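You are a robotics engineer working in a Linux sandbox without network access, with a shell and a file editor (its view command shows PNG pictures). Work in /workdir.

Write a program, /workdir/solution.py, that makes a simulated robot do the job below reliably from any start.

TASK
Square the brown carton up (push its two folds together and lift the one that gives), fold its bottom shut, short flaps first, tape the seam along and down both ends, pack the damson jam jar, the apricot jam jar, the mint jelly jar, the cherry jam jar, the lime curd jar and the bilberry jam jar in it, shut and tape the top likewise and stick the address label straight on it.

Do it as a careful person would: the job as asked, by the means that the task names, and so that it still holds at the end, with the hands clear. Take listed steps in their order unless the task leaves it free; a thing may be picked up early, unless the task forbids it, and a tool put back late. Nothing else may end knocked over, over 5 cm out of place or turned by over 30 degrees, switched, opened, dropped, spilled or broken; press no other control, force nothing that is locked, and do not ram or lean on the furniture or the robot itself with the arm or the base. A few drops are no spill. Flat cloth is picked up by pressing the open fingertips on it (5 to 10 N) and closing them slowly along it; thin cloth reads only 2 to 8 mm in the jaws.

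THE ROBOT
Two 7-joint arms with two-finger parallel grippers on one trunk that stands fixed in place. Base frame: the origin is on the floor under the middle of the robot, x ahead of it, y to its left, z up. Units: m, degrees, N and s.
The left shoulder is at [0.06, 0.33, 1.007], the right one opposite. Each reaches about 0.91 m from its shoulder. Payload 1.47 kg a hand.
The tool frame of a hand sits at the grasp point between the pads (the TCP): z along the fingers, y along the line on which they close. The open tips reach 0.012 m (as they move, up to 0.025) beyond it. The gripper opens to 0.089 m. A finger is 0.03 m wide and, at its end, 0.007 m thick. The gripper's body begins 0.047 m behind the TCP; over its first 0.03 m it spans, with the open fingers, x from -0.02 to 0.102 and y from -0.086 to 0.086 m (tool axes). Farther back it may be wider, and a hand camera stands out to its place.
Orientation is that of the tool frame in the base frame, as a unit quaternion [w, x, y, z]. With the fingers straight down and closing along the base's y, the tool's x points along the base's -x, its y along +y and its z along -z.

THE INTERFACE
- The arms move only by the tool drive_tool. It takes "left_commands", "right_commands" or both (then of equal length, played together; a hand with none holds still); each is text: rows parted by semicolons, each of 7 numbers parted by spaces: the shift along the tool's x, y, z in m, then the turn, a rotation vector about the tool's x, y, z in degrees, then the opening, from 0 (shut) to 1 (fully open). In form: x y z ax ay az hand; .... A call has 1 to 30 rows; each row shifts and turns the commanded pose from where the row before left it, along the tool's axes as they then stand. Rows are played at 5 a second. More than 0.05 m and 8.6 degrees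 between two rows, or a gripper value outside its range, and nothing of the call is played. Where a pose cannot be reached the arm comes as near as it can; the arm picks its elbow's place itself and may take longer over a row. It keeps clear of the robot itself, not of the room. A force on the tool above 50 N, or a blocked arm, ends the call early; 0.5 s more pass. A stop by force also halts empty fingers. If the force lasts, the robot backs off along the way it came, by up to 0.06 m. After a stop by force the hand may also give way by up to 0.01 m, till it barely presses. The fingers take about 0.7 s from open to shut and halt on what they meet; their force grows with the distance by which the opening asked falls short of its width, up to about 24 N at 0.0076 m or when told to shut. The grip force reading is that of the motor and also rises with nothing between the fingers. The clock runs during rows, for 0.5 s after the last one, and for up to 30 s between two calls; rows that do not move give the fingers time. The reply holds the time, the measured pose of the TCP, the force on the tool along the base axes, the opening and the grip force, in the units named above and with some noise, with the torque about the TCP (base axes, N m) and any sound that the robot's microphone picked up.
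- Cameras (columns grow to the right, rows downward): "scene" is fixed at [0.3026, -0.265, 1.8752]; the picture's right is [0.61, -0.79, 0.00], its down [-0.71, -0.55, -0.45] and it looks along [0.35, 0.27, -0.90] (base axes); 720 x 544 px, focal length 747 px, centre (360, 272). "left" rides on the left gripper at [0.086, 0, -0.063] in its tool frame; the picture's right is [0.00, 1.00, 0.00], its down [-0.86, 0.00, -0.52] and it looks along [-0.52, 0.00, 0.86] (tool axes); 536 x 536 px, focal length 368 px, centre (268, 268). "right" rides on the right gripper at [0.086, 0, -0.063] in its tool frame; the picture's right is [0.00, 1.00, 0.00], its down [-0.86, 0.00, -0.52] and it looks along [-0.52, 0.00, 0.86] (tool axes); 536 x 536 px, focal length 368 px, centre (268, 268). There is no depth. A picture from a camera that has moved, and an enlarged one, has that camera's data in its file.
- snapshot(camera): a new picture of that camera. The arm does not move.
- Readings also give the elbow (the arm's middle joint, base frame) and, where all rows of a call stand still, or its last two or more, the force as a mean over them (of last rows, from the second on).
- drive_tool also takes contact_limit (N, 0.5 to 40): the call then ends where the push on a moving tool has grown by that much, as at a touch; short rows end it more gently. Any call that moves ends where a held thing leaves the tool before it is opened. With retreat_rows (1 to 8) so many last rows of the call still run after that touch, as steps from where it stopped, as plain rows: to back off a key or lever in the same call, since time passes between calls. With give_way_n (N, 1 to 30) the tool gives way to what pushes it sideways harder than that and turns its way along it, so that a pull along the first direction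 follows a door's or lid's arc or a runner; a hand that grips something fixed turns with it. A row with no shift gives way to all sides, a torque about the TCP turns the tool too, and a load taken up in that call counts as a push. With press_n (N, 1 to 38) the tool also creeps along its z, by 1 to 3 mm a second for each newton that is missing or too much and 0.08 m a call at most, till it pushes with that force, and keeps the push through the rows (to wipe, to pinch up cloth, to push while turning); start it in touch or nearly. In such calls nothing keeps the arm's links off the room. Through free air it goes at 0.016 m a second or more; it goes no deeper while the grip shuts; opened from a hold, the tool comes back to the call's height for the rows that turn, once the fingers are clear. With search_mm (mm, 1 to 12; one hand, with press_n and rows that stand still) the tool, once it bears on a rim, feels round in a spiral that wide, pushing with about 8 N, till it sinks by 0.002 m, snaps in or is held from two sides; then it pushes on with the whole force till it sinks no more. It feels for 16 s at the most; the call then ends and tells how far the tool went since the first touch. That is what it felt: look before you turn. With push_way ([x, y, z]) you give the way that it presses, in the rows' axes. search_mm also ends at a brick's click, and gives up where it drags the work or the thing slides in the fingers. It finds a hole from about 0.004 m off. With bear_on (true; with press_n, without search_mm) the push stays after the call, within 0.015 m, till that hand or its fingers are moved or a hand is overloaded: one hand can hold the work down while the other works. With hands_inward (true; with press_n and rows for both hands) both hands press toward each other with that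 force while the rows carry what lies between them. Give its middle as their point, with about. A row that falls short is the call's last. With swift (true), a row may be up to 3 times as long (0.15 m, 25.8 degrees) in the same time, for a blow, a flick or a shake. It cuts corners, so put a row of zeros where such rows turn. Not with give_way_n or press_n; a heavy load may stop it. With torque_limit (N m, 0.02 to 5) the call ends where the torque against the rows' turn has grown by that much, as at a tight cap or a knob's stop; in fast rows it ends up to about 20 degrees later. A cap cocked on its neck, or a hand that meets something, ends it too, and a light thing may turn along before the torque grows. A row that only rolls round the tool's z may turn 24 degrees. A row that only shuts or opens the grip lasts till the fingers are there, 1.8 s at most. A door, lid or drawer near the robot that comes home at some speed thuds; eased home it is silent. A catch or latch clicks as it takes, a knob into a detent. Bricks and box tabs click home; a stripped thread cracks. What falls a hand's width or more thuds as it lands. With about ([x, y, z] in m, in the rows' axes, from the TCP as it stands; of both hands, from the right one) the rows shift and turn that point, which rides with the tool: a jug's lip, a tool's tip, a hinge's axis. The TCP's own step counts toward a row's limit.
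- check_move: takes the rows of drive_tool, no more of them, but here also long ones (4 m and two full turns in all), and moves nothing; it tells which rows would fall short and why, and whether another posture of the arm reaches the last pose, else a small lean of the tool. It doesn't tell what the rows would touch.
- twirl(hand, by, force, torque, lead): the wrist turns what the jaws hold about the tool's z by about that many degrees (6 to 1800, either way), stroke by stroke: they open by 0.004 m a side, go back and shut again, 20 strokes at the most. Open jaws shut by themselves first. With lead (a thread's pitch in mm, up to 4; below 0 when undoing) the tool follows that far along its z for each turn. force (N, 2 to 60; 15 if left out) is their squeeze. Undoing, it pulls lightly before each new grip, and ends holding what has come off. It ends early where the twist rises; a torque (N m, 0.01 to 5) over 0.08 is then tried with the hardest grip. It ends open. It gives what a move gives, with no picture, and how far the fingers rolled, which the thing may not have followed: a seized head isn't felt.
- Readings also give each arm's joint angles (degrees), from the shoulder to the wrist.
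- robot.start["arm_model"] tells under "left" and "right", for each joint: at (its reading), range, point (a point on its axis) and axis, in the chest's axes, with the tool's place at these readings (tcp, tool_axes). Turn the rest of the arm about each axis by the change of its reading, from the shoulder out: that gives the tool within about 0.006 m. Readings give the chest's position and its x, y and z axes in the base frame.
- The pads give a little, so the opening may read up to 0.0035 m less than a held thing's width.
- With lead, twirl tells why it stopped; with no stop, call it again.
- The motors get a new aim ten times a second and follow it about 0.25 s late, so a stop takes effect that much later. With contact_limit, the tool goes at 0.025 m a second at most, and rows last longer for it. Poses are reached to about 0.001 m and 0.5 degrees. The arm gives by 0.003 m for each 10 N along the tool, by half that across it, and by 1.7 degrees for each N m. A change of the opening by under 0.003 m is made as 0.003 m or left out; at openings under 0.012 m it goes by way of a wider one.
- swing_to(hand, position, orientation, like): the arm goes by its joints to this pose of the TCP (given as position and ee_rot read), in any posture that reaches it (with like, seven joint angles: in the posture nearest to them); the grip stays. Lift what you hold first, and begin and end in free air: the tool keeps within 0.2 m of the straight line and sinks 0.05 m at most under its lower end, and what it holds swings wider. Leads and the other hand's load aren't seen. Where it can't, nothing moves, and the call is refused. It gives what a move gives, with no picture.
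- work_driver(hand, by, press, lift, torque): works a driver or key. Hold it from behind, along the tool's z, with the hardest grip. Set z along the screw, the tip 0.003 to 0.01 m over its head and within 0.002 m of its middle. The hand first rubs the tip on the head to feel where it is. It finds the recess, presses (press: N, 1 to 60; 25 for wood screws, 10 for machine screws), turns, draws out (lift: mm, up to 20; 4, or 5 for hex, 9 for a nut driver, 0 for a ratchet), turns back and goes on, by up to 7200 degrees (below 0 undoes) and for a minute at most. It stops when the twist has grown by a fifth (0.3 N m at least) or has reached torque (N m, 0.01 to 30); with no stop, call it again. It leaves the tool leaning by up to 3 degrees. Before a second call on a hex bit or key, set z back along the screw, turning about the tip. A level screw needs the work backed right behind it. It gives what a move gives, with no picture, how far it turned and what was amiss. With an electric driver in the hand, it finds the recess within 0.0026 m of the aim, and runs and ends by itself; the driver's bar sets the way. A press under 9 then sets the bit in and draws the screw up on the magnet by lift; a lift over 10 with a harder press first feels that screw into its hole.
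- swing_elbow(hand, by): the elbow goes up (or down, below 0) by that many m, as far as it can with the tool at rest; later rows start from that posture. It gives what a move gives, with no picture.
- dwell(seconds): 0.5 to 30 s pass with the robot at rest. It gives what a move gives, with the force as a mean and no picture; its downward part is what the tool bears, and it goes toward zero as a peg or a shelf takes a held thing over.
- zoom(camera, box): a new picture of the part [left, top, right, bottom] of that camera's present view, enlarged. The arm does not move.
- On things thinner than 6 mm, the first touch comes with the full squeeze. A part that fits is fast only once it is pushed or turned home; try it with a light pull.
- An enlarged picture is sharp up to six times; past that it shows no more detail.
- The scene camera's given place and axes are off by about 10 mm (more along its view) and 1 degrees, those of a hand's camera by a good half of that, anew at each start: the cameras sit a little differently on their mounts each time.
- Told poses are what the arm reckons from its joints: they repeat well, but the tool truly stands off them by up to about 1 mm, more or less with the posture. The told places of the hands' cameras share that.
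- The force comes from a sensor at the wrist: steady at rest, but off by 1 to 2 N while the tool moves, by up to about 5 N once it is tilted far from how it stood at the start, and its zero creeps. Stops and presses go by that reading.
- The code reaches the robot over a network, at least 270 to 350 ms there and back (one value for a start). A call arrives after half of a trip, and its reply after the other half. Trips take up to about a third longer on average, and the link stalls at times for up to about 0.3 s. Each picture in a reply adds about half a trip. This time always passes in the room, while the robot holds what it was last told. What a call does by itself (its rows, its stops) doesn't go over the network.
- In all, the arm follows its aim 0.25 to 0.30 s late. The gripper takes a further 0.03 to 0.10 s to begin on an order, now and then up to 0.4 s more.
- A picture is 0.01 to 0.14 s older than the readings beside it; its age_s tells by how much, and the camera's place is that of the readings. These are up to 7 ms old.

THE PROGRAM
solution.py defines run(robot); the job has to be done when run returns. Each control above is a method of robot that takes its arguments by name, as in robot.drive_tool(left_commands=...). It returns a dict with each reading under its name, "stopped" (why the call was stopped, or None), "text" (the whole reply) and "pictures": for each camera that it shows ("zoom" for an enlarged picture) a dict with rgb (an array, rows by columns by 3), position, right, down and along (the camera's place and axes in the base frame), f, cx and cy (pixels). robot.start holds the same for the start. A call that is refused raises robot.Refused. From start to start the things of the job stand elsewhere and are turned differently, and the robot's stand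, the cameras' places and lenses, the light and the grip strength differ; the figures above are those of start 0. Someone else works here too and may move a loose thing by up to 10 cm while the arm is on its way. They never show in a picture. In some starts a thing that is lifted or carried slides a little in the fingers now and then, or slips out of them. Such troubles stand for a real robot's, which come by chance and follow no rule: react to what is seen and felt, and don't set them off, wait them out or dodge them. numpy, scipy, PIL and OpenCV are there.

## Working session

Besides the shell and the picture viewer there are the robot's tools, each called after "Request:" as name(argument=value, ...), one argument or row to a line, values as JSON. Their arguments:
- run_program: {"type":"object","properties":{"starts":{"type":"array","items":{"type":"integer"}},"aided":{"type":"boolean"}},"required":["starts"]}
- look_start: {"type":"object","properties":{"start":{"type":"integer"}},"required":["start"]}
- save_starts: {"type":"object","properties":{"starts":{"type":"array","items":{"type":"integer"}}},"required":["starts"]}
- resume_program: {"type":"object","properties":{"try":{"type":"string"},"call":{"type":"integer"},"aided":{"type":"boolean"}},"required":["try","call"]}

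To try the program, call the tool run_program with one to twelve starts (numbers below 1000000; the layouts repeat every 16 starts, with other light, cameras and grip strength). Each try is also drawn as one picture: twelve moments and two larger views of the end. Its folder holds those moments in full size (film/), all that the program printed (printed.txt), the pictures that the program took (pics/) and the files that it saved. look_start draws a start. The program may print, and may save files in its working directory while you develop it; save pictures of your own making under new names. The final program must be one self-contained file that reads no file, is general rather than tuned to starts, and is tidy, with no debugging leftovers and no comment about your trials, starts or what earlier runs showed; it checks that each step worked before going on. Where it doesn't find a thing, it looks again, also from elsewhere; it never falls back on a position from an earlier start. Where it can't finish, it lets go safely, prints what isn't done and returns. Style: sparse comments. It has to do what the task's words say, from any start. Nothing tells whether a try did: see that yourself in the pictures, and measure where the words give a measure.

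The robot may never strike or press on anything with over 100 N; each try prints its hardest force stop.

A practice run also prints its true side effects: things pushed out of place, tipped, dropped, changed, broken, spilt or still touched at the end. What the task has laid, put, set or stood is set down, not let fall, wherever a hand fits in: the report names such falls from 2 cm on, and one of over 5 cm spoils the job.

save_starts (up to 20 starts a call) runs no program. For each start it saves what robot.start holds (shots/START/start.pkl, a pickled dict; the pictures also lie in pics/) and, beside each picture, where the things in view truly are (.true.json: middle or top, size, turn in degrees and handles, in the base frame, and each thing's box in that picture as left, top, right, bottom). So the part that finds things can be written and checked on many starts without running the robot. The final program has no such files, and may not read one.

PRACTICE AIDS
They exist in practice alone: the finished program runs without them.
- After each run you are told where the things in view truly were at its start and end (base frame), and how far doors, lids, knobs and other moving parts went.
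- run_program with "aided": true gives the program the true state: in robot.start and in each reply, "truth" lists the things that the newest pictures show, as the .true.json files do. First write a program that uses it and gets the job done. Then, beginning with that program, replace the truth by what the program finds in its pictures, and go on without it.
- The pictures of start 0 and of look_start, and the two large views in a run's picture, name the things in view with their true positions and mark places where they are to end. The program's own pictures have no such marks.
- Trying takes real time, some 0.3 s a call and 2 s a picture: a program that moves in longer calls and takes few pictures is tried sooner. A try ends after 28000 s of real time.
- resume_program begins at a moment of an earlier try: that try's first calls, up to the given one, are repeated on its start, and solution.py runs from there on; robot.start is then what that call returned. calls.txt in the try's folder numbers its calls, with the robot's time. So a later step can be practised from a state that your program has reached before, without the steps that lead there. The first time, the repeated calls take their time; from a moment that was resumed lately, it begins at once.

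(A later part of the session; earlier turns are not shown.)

```bash
cd /workdir; cat solution.py | sed -n 860,1270p
```

```text
    """The hand on the gun, which lies flat or is tipped up over its roller, up to a share of 1."""
    turn = rot(Z, -25 * tipped) @ rot(Y, 25 * tipped) @ rot(X, 50 * tipped)
    return seat(gun, TABLE + 0.005 * tipped ** 2, turn)(GUN_GRIP - TABLE * Z, hanging(0))[:2]


class Roller:
    """Leads the tape gun's roller round the carton. A step is a place (u, z) on its outline,
    the way the outline faces there (0 at the far end, 90 on top) and the gun's tilt."""

    def __init__(self, arms, carton, height):
        self.arms, self.at, self.axes = arms, seat(carton, height), rot(Z, carton[2])
        self.offset, self.idle = np.zeros(3), np.zeros(3)
        self.step, self.torn = None, False
        # Held level and on edge, the gun rests on a finger and can't twist out of the grip.
        self.beside = seat(carton, 0.95)(A([0.05, -0.27, 0]), frame(Y, X))

    def goal(self, u, z, facing, tilt, push=0.0, gap=0.0):
        """The hand's goal for a step, allowing for how the arm gives under the push."""
        normal = A([cos(facing), 0, sin(facing)])
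        R = frame(Y, A([sin(tilt), 0, -cos(tilt)]))
        give = push * (0.00065 * normal + 0.00135 * (normal @ R[:, 1]) * R[:, 1])
        return self.at(A([u, 0, z]) + (ROLLER_RADIUS + gap) * normal - give + self.offset - R @ ROLLER, R)

    def come(self):
        self.step = LONG, 0.1, 0, 12
        over = self.goal(*self.step, gap=0.02)
        self.arms.go({'right': [self.arms.within_reach('right', *goal[:2]) for goal in (moved(over, A([-0.05, -0.2, 0.02])), over)]}, hold=1)

    def roll(self, *steps, push=6.0):
        """Rolls through the steps, then corrects the way by the push that is felt. Tells that push."""
        self.step = _, _, facing, tilt = steps[-1]
        self.arms.go({'right': [self.goal(*step, push) for step in steps]}, step=0.008, turn=4, hold=2)
        normal = A([cos(facing), 0, sin(facing)])
        felt = (self.arms.force('right') - self.idle) @ self.axes @ normal
        self.offset += normal * np.clip(felt - push, -5, 5) * (0.00065 + 0.00135 * cos(facing - tilt) ** 2) * 0.8
        return felt

    def bear(self, step, push):
        """Feels for the carton till the roller pushes on it."""
        for _ in range(6):
            felt = self.roll(step, push=push)
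            if felt > 0.8 * push:
                return
        if felt < 0.4 * push:
            raise Snag('the roller does not meet the carton')

    def climb(self):
        """Sticks the tape to the far end and takes it up onto the top."""
        self.arms.move('right', *self.goal(LONG, TAIL, 0, 8, gap=0.018), hold=3)
        self.idle = self.arms.force('right')
        self.arms.heard.clear()
        self.roll((LONG, TAIL, 0, 6), push=1.5)
        self.bear((LONG, TAIL, 0, 6), 6)
        self.roll((LONG, 0.025, 0, 6))
        if 'rip' not in self.arms.heard:
            raise Snag('the tape does not stick')
        self.roll(*[(LONG, HIGH, facing, 6) for facing in (0, 30, 60)])
        self.roll((LONG, HIGH, 90, 6), (0.106, HIGH, 90, 6))
        self.bear((0.1, HIGH, 90, 6), 6)
        self.roll((0.06, HIGH, 90, 10))

    def descend(self):
        """Takes the tape down the near end, and tips the gun till its blade cuts."""
        # A hard push would lock the roller on the corner, so it goes round lightly.
        corner = [(-0.118, HIGH, 90, 63, 5), (-0.12, HIGH, 115, 65, 4), (-LONG, 0.049, 145, 67, 2.5),
                  (-LONG, 0.049, 175, 68, 1), (-LONG, 0.042, 180, 68, 1)]
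        self.arms.go({'right': [self.goal(*step) for step in corner]}, step=0.008, turn=4)
        self.bear((-LONG, 0.042, 180, 68), 5)
        self.roll((-LONG, 0.02, 180, 68), push=5)
        self.torn = 'snap' in self.arms.heard
        self.roll((-LONG, TAIL, 180, 68), push=5)
        self.arms.heard.clear()
        self.arms.go({'right': [self.goal(-LONG, TAIL, 180, tilt, push) for tilt, push in ((62, 3), (56, 2), (50, 1), (44, 1), (38, 1))]})
        for z, tilt, push in ((TAIL, 34, 1), (TAIL, 31, 1), (0.009, 30, 3), (0.012, 28, 5)):
            self.step = -LONG, z, 180, tilt
            self.arms.move('right', *self.goal(*self.step, push), turn=5, hold=1)
            if self.arms.heard[-1:] == ['snap']:
                return
        raise Snag('the tape is not cut')

    def leave(self):
        way = [self.beside]
        if self.step:
            u, _, facing, tilt = self.step
            away = self.goal(u, 0.13, facing, tilt, gap=0.03)
            way[:0] = self.goal(*self.step, gap=0.025), away, moved(away, A([-0.8 * u, -0.2, 0]))
        self.arms.go({'right': [self.arms.within_reach('right', *goal[:2]) for goal in way]})


class Job:
    def __init__(self, robot):
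        self.arms = Arms(robot)
        self.mounts = {h: np.zeros(6) for h in SIDE}
        self.jars, self.packed = {}, {}
        self.work = self.gun = self.gun_home = self.label = self.carton = self.height = None
        self.state = 'flat'
        self.retries = 0

    # Looking

    def view(self, h):
        return View(self.arms.snap(h), h, self.arms.gap(h), self.mounts[h])

    def aside(self, h):
        """Shifts the cameras' places for a second look."""
        return A([(0, 0, 0), (0.03, 0.04 * SIDE[h], 0), (-0.04, -0.02 * SIDE[h], 0.02)][self.retries % 3])

    def look_round(self):
        """Pictures of the whole table, from four places for each hand."""
        self.arms.rest()
        ways = {}
        for h, s in SIDE.items():
            ways[h] = [viewpoint(self.aside(h) + [0.56, 0.42 * s, 1.22], [0.6, 0.33 * s, TABLE], -s * Y),
                       viewpoint(self.aside(h) + [0.46, 0.25 * s, 1.27], [0.53, 0.25 * s, TABLE], X),
                       viewpoint(self.aside(h) + [0.52, 0.44 * s, 1.2], [0.58, 0.55 * s, TABLE], s * Y),
                       viewpoint(self.aside(h) + [0.54, 0.16 * s, 1.2], [0.6, 0.26 * s, TABLE], s * Y)][::s]
        views = []
        for k in range(4):
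            self.arms.go({h: [(*ways[h][k], 1.0)] for h in SIDE}, hold=1)
            views += [self.view(h) for h in SIDE]
        self.arms.rest()
        return views

    def look_down(self, h, target, top, height=0.3):
        eye = target + height * Z + self.aside(h)
        while not self.arms.reaches(h, *viewpoint(eye, target, top)):
            eye = eye + 0.02 * unit(level(self.arms.shoulder[h] - eye, 0))
        self.arms.move(h, *viewpoint(eye, target, top), 1.0, hold=1)
        return self.view(h)

    def look_at_carton(self):
        middle = level(self.carton, self.height)
        goals = {h: viewpoint(middle + [-0.12, 0.24 * s, 0.3] + self.aside(h), middle, Z) for h, s in SIDE.items()}
        self.arms.go({h: [self.arms.raised(h, goal[0][2]), (*goal, 1.0)] for h, goal in goals.items()}, hold=1)
        return [self.view(h) for h in SIDE]

    def find_carton(self):
        """Finds the carton in the state that it should be in. Gives the pictures."""
        for _ in range(3):
            views = self.look_at_carton()
            if self.state == 'tube':
                pose, fit = find_tube(views, self.carton)
            else:
                outline = box_outline(self.state, self.height)
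                pose, fit = max((outline.fit(views, self.carton, *span) for span in ((0.02, 6), (0.12, 20))), key=lambda f: f[1])
            if fit < 0.38:
                raise Snag('the carton is not to be seen as it should be')
            shift, self.carton = norm((pose - self.carton)[:2]), pose
            if shift < 0.04:
                break
        return views

    def name_jars(self, views):
        """Gives each jar that is not packed yet the place of the lid that matches its colour best. Tells whether all have one."""
        groups = gather([lid for view in views for lid in find_lids(view)], 0.02)
        groups = [g for g in groups if all(norm(g[0][0] - p) > 0.03 for p in self.packed.values())]
        names = [name for name in JARS if name not in self.packed]
        costs = A([[mismatch(name, [hue for _, hue in g]) + 10 / len(g) for g in groups] for name in names]).reshape(len(names), len(groups))
        self.jars = {names[i]: np.median([c for c, _ in groups[k]], 0) for i, k in zip(*linear_sum_assignment(costs))}
        return len(self.jars) == len(names)

    def follow_jars(self, view):
        """Notes where the jars in a picture stand now. Tells their names."""
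        lids = [lid for lid in find_lids(view) if all(norm(lid[0] - p) > 0.03 for p in self.packed.values())]
        names = list(self.jars)
        costs = A([[mismatch(name, [hue]) + 300 * norm(c - self.jars[name]) for c, hue in lids] for name in names])
        seen = {names[i]: lids[k][0] for i, k in zip(*linear_sum_assignment(np.minimum(costs, 50))) if costs[i, k] < 50}
        self.jars.update(seen)
        return list(seen)

    def calibrate(self, views):
        """Adds a close look at a lid with each camera, which tells its distance well."""
        if not self.name_jars(views):
            raise Snag('not all jars are to be seen')
        close = []
        for h, s in SIDE.items():
            lid = min(self.jars.values(), key=lambda p: norm(p - [0.55, 0.3 * s, LID]))
            close.append(self.look_down(h, lid - 0.03 * X, X, 0.2))
            self.arms.rest()
        self.mounts = fit_mounts(views + close)

    def find_things(self, views):
        """Finds all but the jars; the first time, it also calibrates the cameras and chooses where to work."""
        if self.work is None:
            self.calibrate(views)
        gun, (label, whiteness) = find_gun(views), find_label(views)
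        self.gun = self.gun if gun is None else gun
        self.label = label if whiteness > 0.9 else self.label
        if self.gun is None or self.label is None:
            raise Snag('the tape gun or the label is not to be seen')
        if self.state == 'flat':
            self.flat, fit = find_flat(views)
            if fit < 0.18:
                raise Snag('the flat carton is not to be seen')
        else:
            self.find_carton()
        if self.work is None:
            plan = Plan(views)
            edge = plan.front_edge()
            self.card, self.spots = plan.card(), plan.free_top(edge)
            self.work = A([np.clip(edge + 0.135, 0.555, 0.6), 0.01, WORK_YAW])

    def find_fallen_jar(self, views):
        """Takes close looks at the places where a jar may lie on its side."""
        blots = A(Plan(views, FALLEN + 0.01).blots())
        distance = lambda points: KDTree(points[:, :2]).query(blots[:, :2])[0]
        fits = [find_fallen(views, p) for p in blots[(distance(self.obstacles()) > 0.015) & (distance(self.spots) < 0.06)]]
        for near, _ in sorted(fits, key=lambda f: -f[1])[:4]:
            view = self.look_down('left' if near[1] > 0 else 'right', level(near, FALLEN) - 0.02 * X, X, 0.26)
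            self.arms.rest()
            pose, fit = find_fallen([view], near)
            if fit > 0.68 and all(norm((lid - near)[:2]) > 0.04 for lid, _ in find_lids(view)):
                return pose
        raise Snag('not all jars are to be seen')

    def survey(self):
        """Finds all the things on the table, and stands up a jar that has fallen over."""
        for _ in range(ROUNDS):
            views = self.look_round()
            self.find_things(views)
            if self.name_jars(views):
                return
            self.stand_jar(self.find_fallen_jar(views))
        raise Snag('a jar does not stay upright')

    # Keeping clear

    def fixtures(self):
        """Points on the things that stay where they are."""
        gun = [block([-0.295, 0.021, 0.76], [-0.16, 0.043, 0.785]), block([-0.06, -0.013, 0.76], [0.013, 0.03, HUB[2]]), drum(HUB, 0.054)]
        clouds = [place(block([-0.057, -0.06, TABLE], [0.085, 0.06, FEEDER_TOP]), self.label), place(np.concatenate(gun), self.gun)]
        if self.card is not None:
            foot = np.linspace(*self.card, 30)
            clouds += [foot + up * A([0.3, 0, 1]) for up in np.arange(0, 0.28, 0.015)]
        return np.concatenate(clouds)

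    def obstacles(self, without=None):
        clouds = [self.fixtures()] + [drum(p, JAR_WIDTH / 2) for name, p in (self.jars | self.packed).items() if name != without]
        if self.state != 'flat':
            outline = tube_outline(90) if self.state == 'tube' else box_outline(self.state, self.height)
            clouds.append(place(outline.pieces.reshape(-1, 3), self.carton))
        return np.concatenate(clouds)

    def plan_squaring(self):
        """The least shift of the flat carton, and the least advance of its left fold, that leave the hands room."""
        fixtures = self.fixtures()
        shifts = sorted(block([-0.1, -0.12, 0], [0.04, 0.12, 0], 0.0201), key=norm)
        for shift in [np.zeros(3)] + shifts:
            for advance in (0.15, 0.2):
                ready, steps, covered, _ = squaring(self.flat + shift, advance, self.work[0])
                goals = [(h, goal) for step in [ready] + steps[::3] for h, goal in step.items()]
                if all(self.arms.reaches(h, *goal) for h, goal in goals) and clearance(fixtures, [g for _, g in goals]) > 0.008:
                    return shift, advance, [g for _, g in goals], covered
        raise Snag('there is no room to open the carton')

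    def in_the_way(self, spots, goals=(), covered=(), margin=0.0):
        rooms = [hand_distance(spots - 0.023 * Z, goals) - 0.043, rectangle_distance(spots, self.work, (0.5, 0.17)) - 0.06,
                 norm((spots - place([GUN_GRIP], self.gun))[:, :2], axis=1) - 0.1]
        return np.min(rooms + [rectangle_distance(spots, pose, half) - 0.035 for pose, half in covered], 0) < margin

    # Jars

    def jar_grips(self, h, spot, lean):
        out = azimuth(spot - self.arms.shoulder[h])
        for turn in np.arange(-60, 61, 10) if lean else np.arange(-90, 91, 15):
            p, R = level(spot, JAR_GRIP - 0.01 * lean / 45), rot(Z, out + turn) @ rot(Y, -lean) @ hanging(0)
            if self.arms.reaches(h, p + 0.09 * Z, R) and norm(self.arms.stretch(h, p, R)) > 0.27:
                yield (p, R, 0.85), 2e-5 * abs(turn)
                yield (p, R, 0.7), 2e-5 * abs(turn) + 0.008

    def best_grip(self, name, spot, hands, leans):
        """Hand, goal and lean for holding a jar at spot, and how much room there is."""
        others = self.obstacles(name)
        others = others[norm(others - spot, axis=1) < 0.35]
        choices = []
        for h in hands:
            for lean in leans:
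                for goal, cost in self.jar_grips(h, spot, lean):
                    room = clearance(others, [goal, backed(goal, 0.03), backed(goal, 0.06)])
                    merit = min(room, 0.016) - 1e-4 * lean - cost + 0.02 * SIDE[h] * spot[1]
                    choices.append((merit, h, goal, lean, room))
        return max(choices, key=lambda c: c[0])[1:] if choices else (None, None, 0, -1)

    def travel(self, h, goal, height, **options):
        """Goes to the goal no lower than height."""
        over = self.arms.within_reach(h, level(goal[0], max(goal[0][2], height)), goal[1])
        self.arms.go({h: [self.arms.raised(h, height), over, goal]}, **options)

    def pick_jar(self, name, leans):
        """Looks at the jar from close by, follows it if it has moved, and lifts it."""
        arms = self.arms
        for _ in range(4):
            spot = self.jars[name]
            h, goal, lean, room = self.best_grip(name, spot, SIDE, leans)
            if room < 0.002:
                raise Snag('there is no way to grip the %s jar' % name)
            for other, s in SIDE.items():
                if other != h and (s * arms.aim[other][0][1] < 0.25 or arms.aim[other][0][2] < 0.88):
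                    self.travel(other, (A([0.42, 0.33 * s, 1.05]), hanging(0)), 1.0)
            self.travel(h, backed(goal, 0.11), self.headroom(), hold=1)
            if name not in self.follow_jars(self.view(h)):
                raise Snag('the %s jar is not where it was' % name)
            if norm(self.jars[name] - spot) < 0.008:
                break
        else:
            raise Snag('the %s jar does not stay put' % name)
        self.lift(h, moved(goal, self.jars[name] - spot), JAR_WIDTH)
        return h, lean

    def close_on(self, h, goal, width):
        self.arms.move(h, *backed(goal, 0.055))
        if self.arms.move(h, *goal, contact_limit=6):
            raise Snag('something is in the way of the %s hand' % h)
        self.arms.grip(h, width)

    def lift(self, h, goal, width):
        self.close_on(h, goal, width)
        self.arms.move(h, goal[0] + 0.07 * Z, step=0.02)

    def headroom(self):
        return 0.92 if self.state == 'flat' else 1.0

    def set_down(self, h, goal, clear, touch=3):
        """Lowers a held thing from clear above the goal till it stands. Tells how much too high it is."""
        self.arms.move(h, *moved(goal, clear * Z)[:2])
        self.arms.move(h, *moved(goal, -0.008 * Z)[:2], step=0.005, contact_limit=touch)
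        return self.arms.pose(h)[0][2] - goal[0][2]

    def put(self, h, goal, height):
        """Carries the held thing to the goal and leaves it there."""
        self.travel(h, moved(goal, 0.09 * Z)[:2], height)
        self.leave(h, goal)

    def leave(self, h, goal):
        arms = self.arms
        self.set_down(h, goal, 0.03)
        arms.release(h, arms.holding[h] + 0.014)
        arms.move(h, *backed(goal, 0.1)[:2])

    def park(self, name, blocked):
        """Moves the jar to a free place, from where the upright hand can take it later."""
        h, lean = self.pick_jar(name, LEANS)
        spots = self.spots[~blocked]
        spots = spots[[self.arms.reaches(h, level(p, 0.93), hanging(0)) for p in spots]]
        room = KDTree(self.obstacles(name)[:, :2]).query(spots[:, :2])[0]
        merit = np.minimum(room, 0.075) - 0.08 * norm(spots - self.jars[name], axis=1)
        for k in np.argsort(-merit)[:60]:
            _, goal, _, gap = self.best_grip(name, spots[k], [h], [lean])
            if room[k] > 0.036 and gap > 0.008:
                self.put(h, goal, self.headroom() - 0.035)
                self.jars[name] = level(goal[0], LID)
                return
        raise Snag('there is no free place for the %s jar' % name)

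    def leaning_room(self, h, goal, others):
        """How much room the hand and its wrist have on the way to the goal."""
        p, R, _ = goal
        arms = self.arms
        if not (arms.reaches(h, p, R) and arms.reaches(h, *backed(goal, 0.1))) or norm(arms.stretch(h, p, R)) < 0.27 or abs(arms.wound(h, p, R)) > 135:
            return -1
        return min(clearance(others, [backed(goal, d) for d in (0, 0.05, 0.1)]), norm(others - p + WRIST * R[:, 2], axis=1).min() - 0.08)

    def stand_jar(self, jar):
        """Stands a fallen jar up. If the hand has no room to lean over its lid, it lays it where there is."""
        others, grips = self.obstacles(), fallen_grips()
        choices = [(self.leaning_room(h, seat(jar, FALLEN)(*grip), others), h, grip, rights) for h in SIDE for grip, rights in grips]
        room, h, grip, rights = max(choices, key=lambda c: (min(c[0], 0.006), c[3], SIDE[c[1]] * jar[1] > 0, min(c[0], 0.012)))
        if room < 0.001:
            raise Snag('there is no way to grip the fallen jar')
        inside = np.minimum(self.spots - self.spots.min(0), self.spots.max(0) - self.spots)[:, :2].min(1) > 0.03
        merit = np.minimum(KDTree(others[:, :2]).query(self.spots[:, :2])[0], 0.1) - 0.08 * norm(self.spots - level(jar, LID), axis=1)
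        height, turn, needs = (LID - 0.0325, rot(Y, -90), [grip]) if rights else (FALLEN, np.eye(3), [grip, grips[0][0]])
        for spot in self.spots[np.argsort(0.04 * self.in_the_way(self.spots) - inside - merit)[:2000:7]]:
            seats = [seat([*spot[:2], yaw], height, turn) for yaw in range(0, 360, 30)]
            goals = [at(*grip) for at in seats if all(self.leaning_room(h, at(*need), others) > 0.012 for need in needs)]
            if goals:
                goal = seat(jar, FALLEN)(*grip)
                self.travel(h, backed(goal, 0.1), self.headroom())
                self.lift(h, goal, JAR_WIDTH)
                # Pointing straight away from the shoulder, a low hand would have to flip its wrist.
                return self.put(h, min(goals, key=lambda g: abs(abs(self.arms.wound(h, *g[:2])) - 60 * rights)), self.headroom())
        raise Snag('there is no free place for the fallen jar')

    def awkward(self, name):
        return self.best_grip(name, self.jars[name], SIDE, [0])[3] < 0.005

    def make_room(self):
        """Moves jars that stand in the way or out of easy reach to the sides, and the flat carton clear of the rest."""
        seen = True
        for _ in range(20):
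            shift, _, goals, covered = self.plan_squaring()
            covered += [(self.flat, (0.137, 0.205))] * bool(shift.any())
            blocking = self.in_the_way(A(list(self.jars.values())), goals, covered)
            names = [name for name, blocks in zip(self.jars, blocking) if blocks or self.awkward(name)]
            if names:
                ease = lambda name: min(self.best_grip(name, self.jars[name], SIDE, LEANS)[3], 0.012) + 0.01 * abs(self.jars[name][1])
                self.park(max(names, key=ease), self.in_the_way(self.spots, goals, covered, 0.008))
                seen = False
            elif not seen:
                self.survey()
                seen = True
            elif shift.any():
                self.slide_flat(shift)
                self.survey()
            else:
                return
        raise Snag('there is no room to open the carton')

    def slot(self, name, h):
        """The place in the carton for this jar that leaves the others within reach of their hands."""
        at = seat(self.carton, JAR_GRIP + 0.007)
```

```bash
cd /workdir; cat solution.py | sed -n 1270,1660p
```

```text
        at = seat(self.carton, JAR_GRIP + 0.007)
        slots = [at(A([u, v, 0]), hanging(-90 if v > 0 else 90))[:2] for u, v in SLOTS]
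        slots = [s for s in slots if all(norm((s[0] - p)[:2]) > 0.03 for p in self.packed.values())]
        hands = {other: 'left' if p[1] > 0 else 'right' for other, p in self.jars.items()} | {name: h}
        if len(slots) < len(hands):
            raise Snag('there is no room in the carton')
        costs = [[norm(self.arms.stretch(hand, *s)) ** 8 for s in slots] for hand in hands.values()]
        goal = slots[linear_sum_assignment(costs)[1][list(hands).index(name)]]
        for p in self.packed.values():
            apart = level(goal[0] - p, 0)
            goal = moved(goal, unit(apart) * np.clip(0.055 - norm(apart), 0, 0.005))
        return goal

    def pack(self, name):
        arms = self.arms
        if name in self.packed:
            return
        if self.awkward(name):
            self.park(name, self.in_the_way(self.spots))
        h, _ = self.pick_jar(name, [0])
        goal = self.slot(name, h)
        above = arms.within_reach(h, *moved(goal, 0.19 * Z))
        arms.go({h: [arms.raised(h, 1.0), above]})
        if self.set_down(h, goal, 0.085, 4) > 0.015:
            raise Snag('the %s jar does not go down into the carton' % name)
        arms.release(h, 0.058)
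        arms.go({h: [moved(goal, 0.085 * Z), moved(goal, 0.13 * Z), (*above[:2], 1.0)]}, hold=1)
        self.packed[name] = level(goal[0], PACKED_LID)
        del self.jars[name]
        self.follow_packed([self.view(h)])
        arms.move(h, A([0.48, 0.3 * SIDE[h], 1.02]))

    def follow_packed(self, views):
        """Notes where the jars stand in the carton. Tells which of them are not to be seen."""
        lids = [c for view in views for c, _ in find_lids(view, PACKED_LID)]
        missing = []
        for name, p in self.packed.items():
            near = [c for c in lids if norm(c - p) < 0.025]
            if near:
                self.packed[name] = np.median(near, 0)
            else:
                missing.append(name)
        return missing

    def check_packing(self):
        self.arms.rest()
        above = self.look_down('left', level(self.carton, PACKED_LID), X, 0.34)
        missing = self.follow_packed([above] + self.find_carton())
        missing += [name for name, p in self.packed.items() if rectangle_distance(p, self.carton, (LONG, WIDE)) > 0]
        if missing:
            raise Snag('the %s jar does not stand in the carton' % missing[0])

    # The carton

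    def slide_flat(self, shift):
        arms = self.arms
        press = lambda gap: touch(level(self.flat, TABLE + 0.008), Z, hanging(0), 0.8, gap)
        self.travel('left', press(0.025), 0.92)
        arms.move('left', *press(-0.002), step=0.005, hold=1)
        arms.move('left', *arms.shifted('left', shift), step=0.008, hold=1)
        arms.move('left', *arms.shifted('left', 0.15 * Z))

    def square(self):
        arms = self.arms
        self.make_room()
        advance = self.plan_squaring()[1]
        ready, steps, _, end = squaring(self.flat, advance, self.work[0])
        arms.both([{h: arms.within_reach(h, *moved(goal, 0.2 * Z)) for h, goal in ready.items()},
                   {h: moved(goal, 0.06 * Z) for h, goal in ready.items()}])
        if arms.both([ready], contact_limit=8):
            raise Snag('something is in the way at the folds')
        arms.both(steps[:1], step=0.005)
        arms.check_clasp(6)
        pinch = arms.squeeze()
        arms.both(steps[1:20])
        if arms.squeeze() > pinch + 2:
            raise Snag('the carton does not open')
        arms.both(steps[20:])
        # Bent well past square, the walls spring back to square.
        arc = lambda angle: 0.17 * A([0, -cos(angle), sin(angle)])
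        bent = lambda angle, lift=0.0: moved(steps[-1]['right'], arc(angle) - arc(104) + lift * Z)
        left = steps[-1]['left']
        arms.go({'left': [moved(left, A([0, 0.02, 0.015])), moved(left, A([0, 0.04, 0.06])), moved(left, A([0, 0.16, 0.2]))],
                 'right': [bent(108), bent(110), bent(112)]}, step=0.02)
        arms.go({'right': [bent(120), bent(128)]}, step=0.012)
        arms.go({'right': [bent(135), bent(142), bent(150)]}, step=0.004, contact_limit=10)
        arms.go({'right': [bent(angle, 0.0003 * (140 - angle)) for angle in range(130, 70, -10)] +
                          [moved(bent(80), A([0, -0.03, 0.08]))]}, step=0.012)
        self.carton, self.height, self.state = end - [0, 0.115, 0], LYING, 'tube'

    def stand_up(self):
        """Takes the lying tube between the fingertips and stands it on its top flaps."""
        arms = self.arms
        start, end = self.carton, A([self.work[0] - 0.025, 0.03, 0])
        lying = lambda squeeze, lift=0.0, tilt=28: pair(seat(start, LYING + lift), clasp(0.122, 0, tilt, squeeze, 1))
        standing = lambda squeeze, lift=0.0: pair(seat(end, ON_FLAPS + lift, rot(Y, 90)), clasp(0.122, 0, 0, squeeze, 1))
        arms.rest()
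        arms.both([lying(-0.03, 0.16), lying(-0.03, 0.02), lying(-0.02)])
        arms.both([lying(0.005)], step=0.008, hold=2)
        arms.check_clasp(3)
        arms.both([lying(0.005, 0.12, 15)], step=0.02)
        arms.both([pair(seat(start + k * (end - start), LYING + 0.12, rot(Y, 90 * k)), clasp(0.122, 0, 15 * (1 - k), 0.005, 1))
                   for k in np.linspace(0, 1, 16)[1:]])
        arms.both([standing(0.005, 0.012)], step=0.02)
        arms.both([standing(0.005, 0.001)], step=0.004, hold=1)
        arms.both([standing(-0.02)], step=0.008)
        arms.both([standing(-0.04, 0.05), standing(-0.06, 0.2)])
        self.carton, self.height, self.state = end - [0, 0, 90], ON_FLAPS, 'open'

    def bend(self, action, before, after):
        """Brings the flaps from one state into the next, and checks that they stay so."""
        if self.state == before:
            self.arms.rest()
            action()
            self.state = after
        views = self.find_carton()
        self.state = max((after, before), key=lambda state: box_outline(state, self.height).fit(views, self.carton, 0.004, 1)[1])
        if self.state == before:
            raise Snag('the flaps have sprung back')

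    def spread_flaps(self):
        """Takes the long flaps, brings the carton to the work place by them, and bends them outward."""
        arms = self.arms
        start = self.carton
        astray = norm((start - self.work)[:2]) > 0.015 or abs(start[2] - WORK_YAW) > 5
        end = self.work if astray else start
        leans = (30, -8 if start[2] < -50 else 10)
        at = seat(start, self.height)
        above = pair(at, flap_pinches(0, 0.6, leans, 0.06))
        arms.both([{h: moved(goal, A([0, 0.12 * SIDE[h], 0.02])) for h, goal in above.items()}, above])
        arms.both([pair(at, flap_pinches(0, 0.6, leans))], step=0.02)
        if astray:
            arms.both([pair(at, flap_pinches(0, 0, leans))], hold=4)
            arms.both([pair(seat(start + k * (end - start), self.height + 0.012), flap_pinches(0, 0, leans)) for k in np.linspace(0, 1, 16)])
            at = seat(end, self.height)
            arms.both([pair(at, flap_pinches(0, 0, leans))], step=0.006, hold=1)
        arms.both([pair(at, flap_pinches(angle, 0.15, leans)) for angle in np.r_[0, 0, 0:76:6.25, 75:34:-8]])
        arms.both([pair(at, flap_pinches(35, 0.5, leans, beyond)) for beyond in (0, 0, 0.06)], step=0.02)
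        self.carton = end

    def fold(self):
        """Folds the short flaps in and the long ones over them."""
        arms = self.arms
        at = seat(self.carton, self.height)
        near = lambda goal, *by: at(*moved(goal, A(by)))
        ready = short_flap_pushes(0, 0.02)
        arms.both([{'left': near(ready['left'], -0.03, 0.1, 0.07), 'right': near(ready['right'], -0.02, -0.12, 0.12)},
                   {'left': near(ready['left'], 0, 0, 0.05), 'right': near(ready['right'], -0.02, 0, 0.04)}, pair(at, ready)])
        arms.both([pair(at, short_flap_pushes(angle)) for angle in np.linspace(0, 97, 14)], hold=1)
        held = short_flap_pushes(97)
        long = lambda h, *angles: [at(*long_flap_push(h, angle)) for angle in angles]
        first, second = long_flap_push('right', -38, 0.02), long_flap_push('left', -38, 0.02)
        arms.go({'right': [near(held['right'], -0.06, 0, 0.04), near((held['right'][0], first[1]), -0.08, -0.22, 0.06),
                           near(first, 0, -0.04, 0.01), at(*first)] + long('right', *range(-35, 81, 10), 80)})
        arms.go({'left': [at(*backed(held['left'], 0.12)), near(second, 0, 0.05, 0.13), near(second, 0, 0.04, 0.01), at(*second)],
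                 'right': long('right', 80, 90, 93, 93)})
        arms.go({'left': long('left', *range(-35, 86, 10), 92)}, hold=1)
        arms.go({h: long(h, 80, 70, 60, 50, 40, 30) + [near(long_flap_push(h, 30), 0, 0.08 * s, 0.08)] for h, s in SIDE.items()})

    def turn_over(self):
        arms = self.arms
        start, end = self.carton, self.work
        lifted = 0.94

        def grasp(k, z, squeeze):
            """The hands after share k of the half turn, with the gripped point at height z."""
            pose, turn = start + k * (end - start), rot(Y, -180 * k)
            return pair(seat(pose, z, turn), clasp(WIDE, 0, 40 * (1 - 2 * k), squeeze, -1))
        low, high = ON_FLAPS - 0.02, UPRIGHT + 0.02
        arms.both([grasp(0, 1.05, -0.08), grasp(0, low + 0.03, -0.025), grasp(0, low, -0.02)])
        arms.both([grasp(0, low, 0.005)], step=0.008, hold=2)
        arms.check_clasp(3)
        arms.both([grasp(0, lifted, 0.005)], step=0.02)
        arms.both([grasp(k, lifted, 0.005) for k in np.linspace(0, 1, 30)[1:]])
        arms.both([grasp(1, high + 0.015, 0.005)], step=0.02)
        arms.both([grasp(1, high, 0.005)], step=0.004, hold=1)
        arms.both([grasp(1, high, -0.02)], step=0.008)
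        arms.both([grasp(1, high + 0.04, -0.03), grasp(1, 1.0, -0.07)])
        self.carton, self.height, self.state = end, UPRIGHT, 'open'

    # Taping

    def spot_gun(self):
        """Looks at the tape gun from close by, and from higher up if it is not where it was."""
        for height in (0.3, 0.45, 0.3, 0.3):
            seen = find_gun([self.look_down('right', place([[-0.16, 0.032, 0.78]], self.gun)[0], heading(self.gun[2]), height)])
            if seen is not None:
                shift, self.gun = norm((seen - self.gun)[:2]), seen
                if shift < 0.02 and height < 0.4:
                    return
        raise Snag('the tape gun is not where it was')

    def fetch_gun(self):
        """Brings the gun back to its place from beyond the upright hand's reach."""
        leaning = lambda gun: (gun_grip(gun)[0], rot(Z, gun[2]) @ rot(Y, -28) @ hanging(0), 0.6)
        self.arms.move('right', *backed(leaning(self.gun), 0.12))
        self.lift('right', leaning(self.gun), HANDLE_WIDTH)
        self.put('right', leaning(self.gun_home)[:2], 0.88)
        self.gun = self.gun_home

    def take_gun(self):
        """Lifts the tape gun. Gives a function that checks that it still sits in the fingers as it was gripped."""
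        arms = self.arms
        reached = lambda gun: all(arms.reaches('right', *moved(gun_grip(gun, k), 0.08 * Z)) for k in (0, 1))
        self.spot_gun()
        if self.gun_home is None:
            self.gun_home = next(filter(reached, self.gun - np.outer(np.arange(0, 0.2, 0.01), X)), self.gun)
        if not reached(self.gun - 0.015 * X):
            self.fetch_gun()
            self.spot_gun()
        goal = *gun_grip(self.gun), 0.6
        arms.move('right', *backed(goal, 0.12))
        self.close_on('right', goal, HANDLE_WIDTH)
        view = self.view('right')
        gauge = hub_gauge(view, self.gun)
        rim = gauge(view)
        if np.ptp(np.sort(rim)[1:-1]) > 0.005:
            raise Snag('the tape gun is held in the wrong place')
        # Lifted flat, the gun's weight can twist it in the grip. So the table bears it till it is tipped up.
        arms.go({'right': [gun_grip(self.gun, k) for k in np.linspace(0, 1, 15)[1:]] + [moved(gun_grip(self.gun, 1), 0.08 * Z)]}, step=0.02)

        def check_seat():
            if np.sort(abs(gauge(self.view('right')) - rim))[-2] > 0.003:
                raise Snag('the tape gun has slid in the fingers')
        return check_seat

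    def lay_gun_back(self):
        self.gun = self.gun_home
        self.arms.go({'right': [moved(gun_grip(self.gun, k), up * Z) for k, up in ((1, 0.09), (1, 0.03), (0.6, 0.03), (0.3, 0.03))]})
        self.leave('right', gun_grip(self.gun))

    def tape(self):
        """The left hand holds the flaps down while the right one rolls the tape up the far end, along and down."""
        arms = self.arms
        arms.rest()
        roller = Roller(arms, self.carton, self.height)
        front, side = rot(Y, -35) @ hanging(0), rot(X, -35) @ hanging(-90)
        hold = lambda u, R, opening, gap: roller.at(*touch(A([u, 0, HIGH]), Z, R, opening, gap))
        aside = 0.15 * roller.axes[:, 1]
        check_seat = self.take_gun()
        try:
            arms.move('right', *roller.beside, hold=1)
            check_seat()
            arms.move('left', *hold(-0.06, front, 1, 0.11))
            arms.go({'left': [hold(-0.06, front, o, gap) for o, gap in ((1, 0.06), (0.9, 0.03), (0.6, 0.01), (0.4, -0.006))]}, step=0.008)
            roller.come()
            check_seat()
            roller.climb()
            self.state = 'shut'
            arms.go({'left': [hold(-0.07, front, 0.4, 0.04), moved(hold(-0.07, front, 0.5, 0.06), aside), moved(hold(0.02, side, 0.5, 0.06), aside)]})
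            roller.roll((-0.02, HIGH, 90, 35))
            roller.roll((-0.095, HIGH, 90, 57))
            arms.go({'left': [hold(0.02, side, 0.5, gap) for gap in (0.04, 0.01, 0.002, -0.007)]}, hold=1)
            roller.descend()
        finally:
            if 'right' in arms.holding:
                roller.leave()
                self.lay_gun_back()
        arms.go({'left': [hold(0.02, side, 0.5, 0.02), moved(hold(0.02, side, 0.5, 0.12), aside)]})
        arms.rest()
        if taped_share(self.find_carton(), self.carton, self.height + HIGH) < 0.9 or roller.torn:
            raise Snag('the tape does not cover the seam')

    # The label

    def thumb(self, along, gap):
        """The shut right hand on the label, so far from its far end."""
        return seat(self.carton, self.height)(*touch(LABEL_END - along * X, Z, rot(X, 20) @ hanging(0), 0, gap))

    def press_label(self, along):
        arms = self.arms
        arms.go({'right': [self.thumb(along, gap) for gap in (0.03, 0.015, 0.006)]}, hold=1)
        if not arms.move('right', *self.thumb(along, -0.012), step=0.0015, contact_limit=4):
            raise Snag('the carton is not under the label')
        arms.move('right', *arms.shifted('right', -0.002 * Z))

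    def lay_label(self):
        """Takes the label by its overhanging third and lays it on the carton, far end first."""
        arms = self.arms
        arms.rest()
        seen, whiteness = find_label([self.look_down('left', level(self.label, FEEDER_TOP), X, 0.26)])
        if whiteness < 0.9:
            raise Snag('the label is not where it was')
        self.label = seen
        tab = rot(Y, 32)

        def pinch(hinge, swing, opening=None):
            """The hand on the label's near third, whose crease lies at hinge."""
            R = tab @ rot(Z, swing) @ frame(X, Y)
            return hinge - 0.021 * tab[:, 0] - tip(0) * R[:, 2], R, opening
        feeder, crease = seat(self.label, FEEDER_TOP), -0.019 * X
        peeling = [crease + [-0.02, 0, 0.02], crease + [-0.07, 0, 0.05], crease + [-0.07, 0, 0.17]]
        for swing in (0, 20, -20, 40, -40, 55):
            way = [feeder(*pinch(hinge, swing)) for hinge in [crease - 0.05 * X] + peeling]
            if min(norm(arms.stretch('left', *goal[:2])) for goal in way) > 0.25:
                break
        self.travel('left', feeder(*pinch(crease + [-0.05, 0, 0.01], swing, 0.6)), 0.93)
        arms.move('left', *feeder(*pinch(crease, swing)), step=0.01)
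        arms.move('left', opening=0, hold=4)
        arms.go({'left': way[1:]}, step=0.012)
        at = seat(self.carton, self.height)
        laying = lambda angle, lift=0.0: at(*pinch(LABEL_END + 0.076 * A([-cos(angle), 0, sin(angle)]) + lift * Z, swing))
        self.travel('left', laying(63, 0.025), 1.0, hold=2)
        arms.go({'left': [laying(63, -0.002)] + [laying(angle) for angle in range(58, 0, -7)]}, step=0.008, hold=1)
        self.travel('right', moved(self.thumb(0.02, 0.04), -0.1 * Y), 0.95)
        self.press_label(0.02)
        arms.move('left', opening=0.14, hold=3)
        end, back = arms.aim['left'][0], -rot(Z, self.carton[2]) @ tab[:, 0]
        arms.move('left', end + 0.03 * back, step=0.005)
        with suppress(Short):
            arms.go({'left': [(end + 0.06 * back,), (end + 0.06 * back + [0.04, 0.2, 0.1], hanging(90))]})
        arms.rest(['left'])

    def seen_label(self):
        """The label's pose, if it lies on the carton."""
        middle = seat(self.carton, self.height)(LABEL_END - 0.057 * X, np.eye(3))[0]
        seen, whiteness = find_label([self.look_down('right', middle, X)], middle[2], middle)
        return seen if whiteness > 0.9 else None

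    def stick_label(self):
        arms = self.arms
        laid = self.retries and self.seen_label() is not None
        if not laid:
            self.lay_label()
        for along in (0.057, 0.095) + (0.02,) * bool(laid):
            arms.move('right', *arms.shifted('right', 0.03 * Z))
            self.press_label(along)
        arms.move('right', *arms.shifted('right', 0.08 * Z))
        seen = self.seen_label()
        if seen is None or abs(wrap(seen[2] - self.carton[2], 180)) > 8:
            raise Snag('the label does not lie straight on the carton')

    # The whole job

    def let_go(self):
        """Puts back what the hands hold and takes them out of the way."""
        arms = self.arms
        idle = [h for h in SIDE if h not in arms.holding]
        if idle:
            arms.go({h: [(None, None, min(1, arms.gap(h) / STROKE + 0.15))] for h in idle}, hold=3)
            with suppress(Short):
                arms.go({h: [arms.within_reach(h, *moved(backed(arms.aim[h], 0.04), up * Z)) for up in (0, 0.08)] for h in idle}, step=0.02)
        for h in list(arms.holding):
            self.put(h, arms.taken[h], 1.05)
        arms.rest()

    def attempt(self, step):
        """Does a step. After a snag it lets go, looks at everything afresh and tries again."""
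        for self.retries in range(ROUNDS):
            try:
                if self.retries:
                    self.let_go()
                    if step != self.survey:
                        self.survey()
                return step()
            except (Snag, self.arms.robot.Refused) as snag:
                print('At %.0f s: %s.' % (self.arms.last['clock'], snag))
        raise Snag('it did not work out in %d attempts' % ROUNDS)

    def steps(self):
        spread, fold = partial(self.bend, self.spread_flaps, 'open', 'spread'), partial(self.bend, self.fold, 'spread', 'folded')
        jobs = {'square the carton up': [self.survey, self.square, self.find_carton],
                'fold the bottom shut': [self.stand_up, self.find_carton, spread, fold],
                'tape the bottom': [self.tape],
                'turn the carton over': [self.turn_over, self.find_carton, spread],
                **{'pack the %s jar' % name: [partial(self.pack, name)] for name in JARS},
                'shut the top': [self.check_packing, fold],
                'tape the top': [self.tape],
                'stick the label on': [self.stick_label]}
        return [(name, step) for name, steps in jobs.items() for step in steps]


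def run(robot):
    job = Job(robot)
    steps = job.steps()
    for k, (_, step) in enumerate(steps):
        try:
            job.attempt(step)
        except Snag as snag:
            print('Stopped, as %s. Not done: %s.' % (snag, ', '.join(dict.fromkeys(name for name, _ in steps[k:]))))
            with suppress(Snag, robot.Refused):
                job.let_go()
            return
    print('The carton is packed, taped and labelled.')
```

View /workdir/runs/070_start140/film.png

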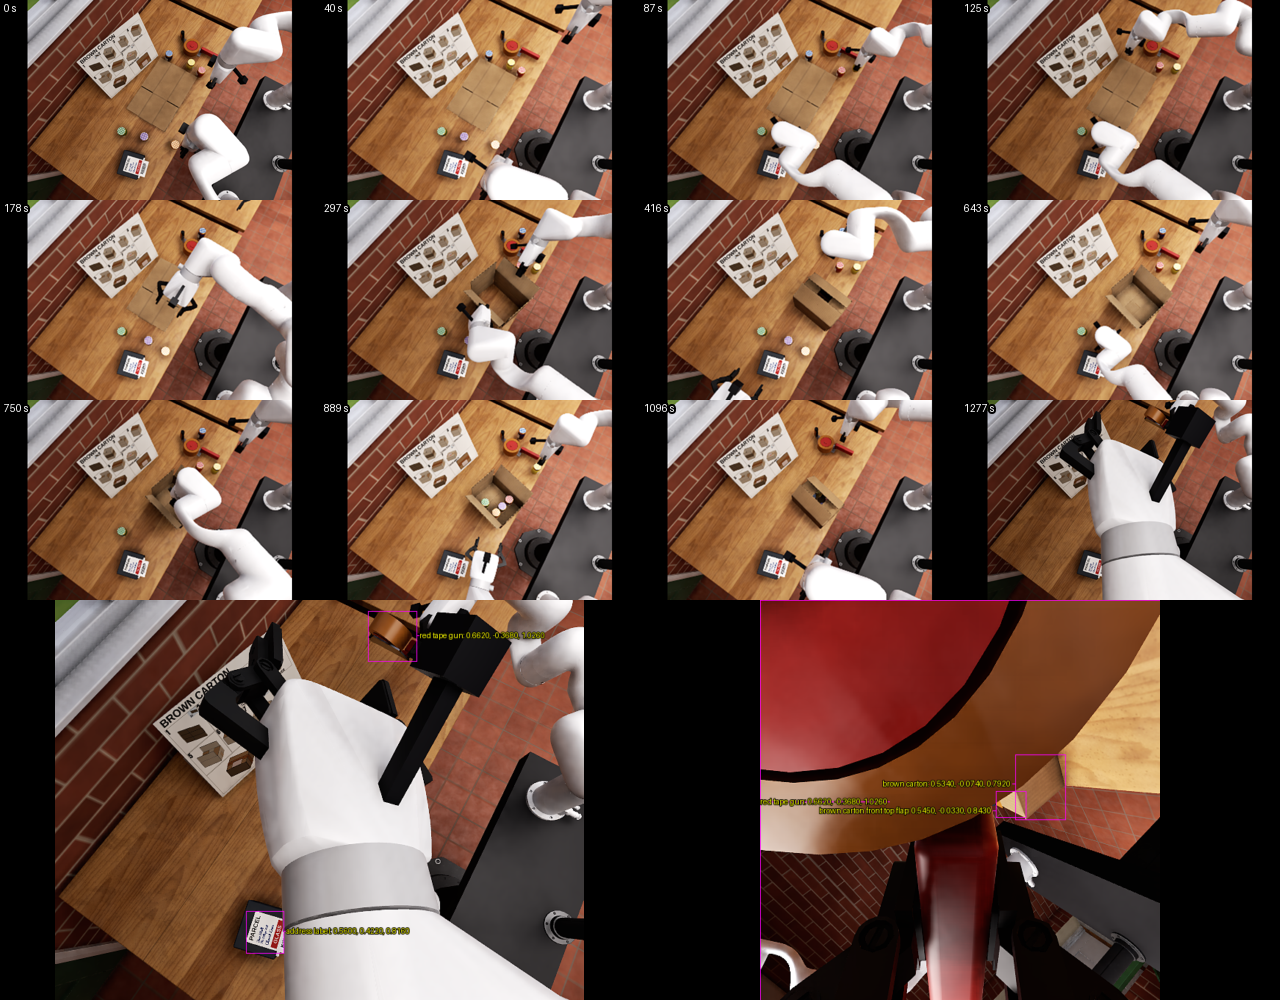

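View /workdir/runs/070_start142/film.png

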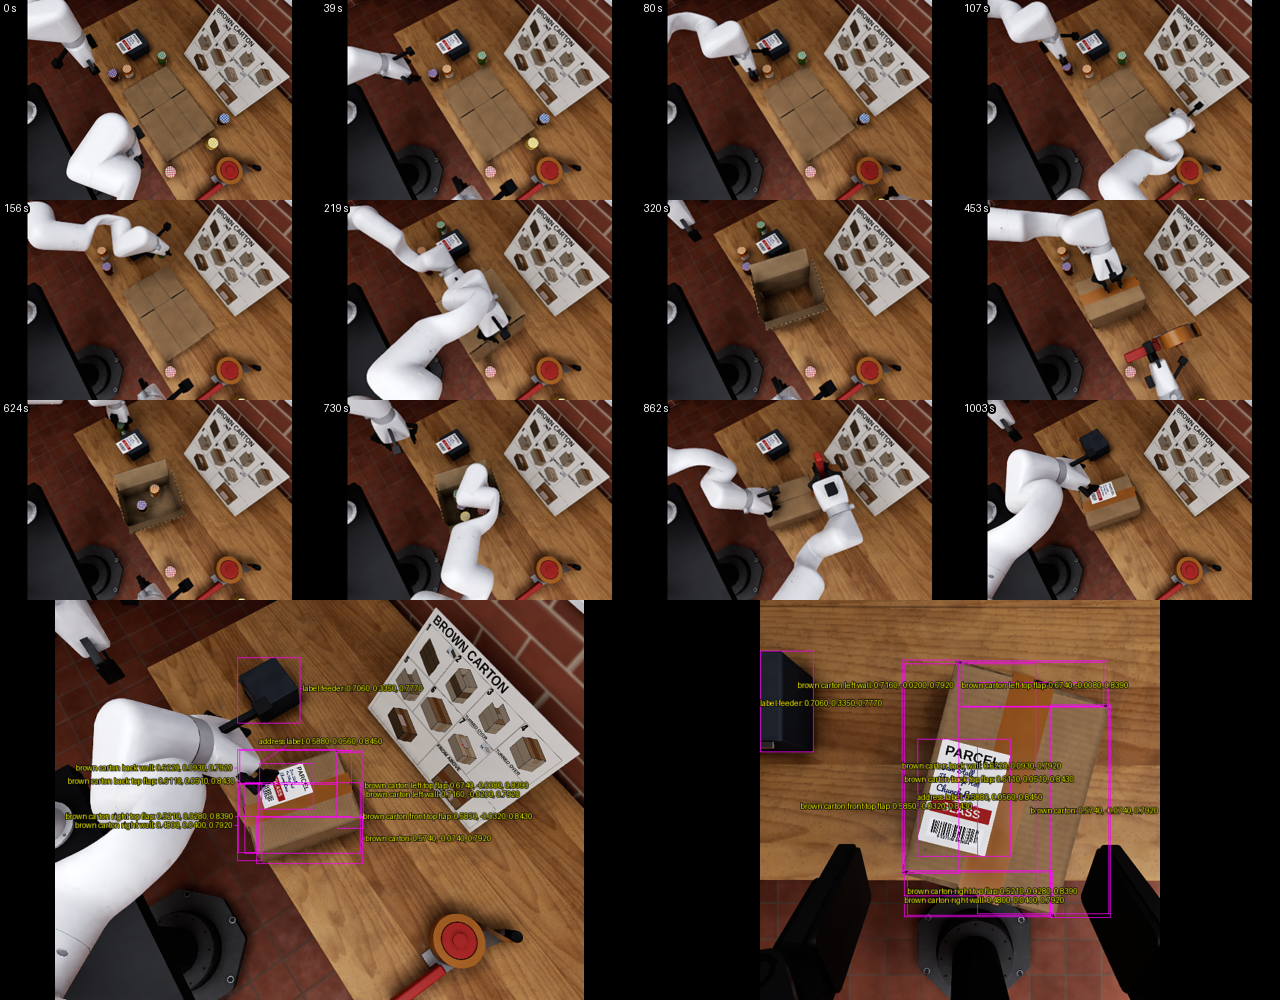

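```bash
cd /workdir; awk '{print substr($0,1,260)}' runs/070_start140/calls.txt | tail -60; wc -l runs/070_start140/calls.txt; ls runs/070_start140/pics | tail -12
```

```text
479 1146.7 s drive_tool
480 1147.0 s snapshot
481 1147.5 s snapshot
482 1155.1 s drive_tool
483 1158.6 s drive_tool
484 1158.9 s snapshot
485 1161.1 s drive_tool
486 1162.5 s drive_tool
487 1165.6 s drive_tool
488 1167.8 s drive_tool
489 1168.1 s snapshot
490 1172.8 s drive_tool
491 1175.3 s drive_tool
492 1175.6 s snapshot
493 1178.6 s drive_tool
494 1182.4 s drive_tool
495 1186.7 s drive_tool
496 1187.0 s snapshot
497 1189.2 s drive_tool
498 1190.9 s drive_tool
499 1192.3 s drive_tool
500 1193.8 s drive_tool
501 1195.7 s drive_tool
502 1198.1 s drive_tool
503 1200.2 s drive_tool
504 1201.6 s drive_tool
505 1204.2 s drive_tool
506 1208.7 s drive_tool
507 1214.3 s drive_tool
508 1219.4 s drive_tool
509 1222.5 s drive_tool
510 1225.7 s drive_tool
511 1227.2 s drive_tool
512 1228.6 s drive_tool
513 1230.1 s drive_tool
514 1231.5 s drive_tool
515 1233.4 s drive_tool
516 1235.1 s drive_tool
517 1236.9 s drive_tool
518 1238.2 s drive_tool
519 1242.7 s drive_tool
520 1244.7 s drive_tool
521 1247.4 s drive_tool
522 1249.5 s drive_tool
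523 1251.0 s drive_tool
524 1252.9 s drive_tool
525 1255.1 s drive_tool
526 1256.2 s drive_tool
527 1258.1 s drive_tool
528 1260.1 s drive_tool
529 1261.5 s drive_tool
530 1263.3 s drive_tool
531 1265.4 s drive_tool
532 1266.4 s drive_tool
533 1268.1 s drive_tool
534 1270.4 s drive_tool
535 1271.8 s drive_tool
536 1273.4 s drive_tool
537 1275.5 s drive_tool
538 1276.8 s drive_tool
538 runs/070_start140/calls.txt
538_left.json
538_left.png
539_right.json
539_right.png
543_right.json
543_right.png
548_right.json
548_right.png
551_right.json
551_right.png
555_right.json
555_right.png
```

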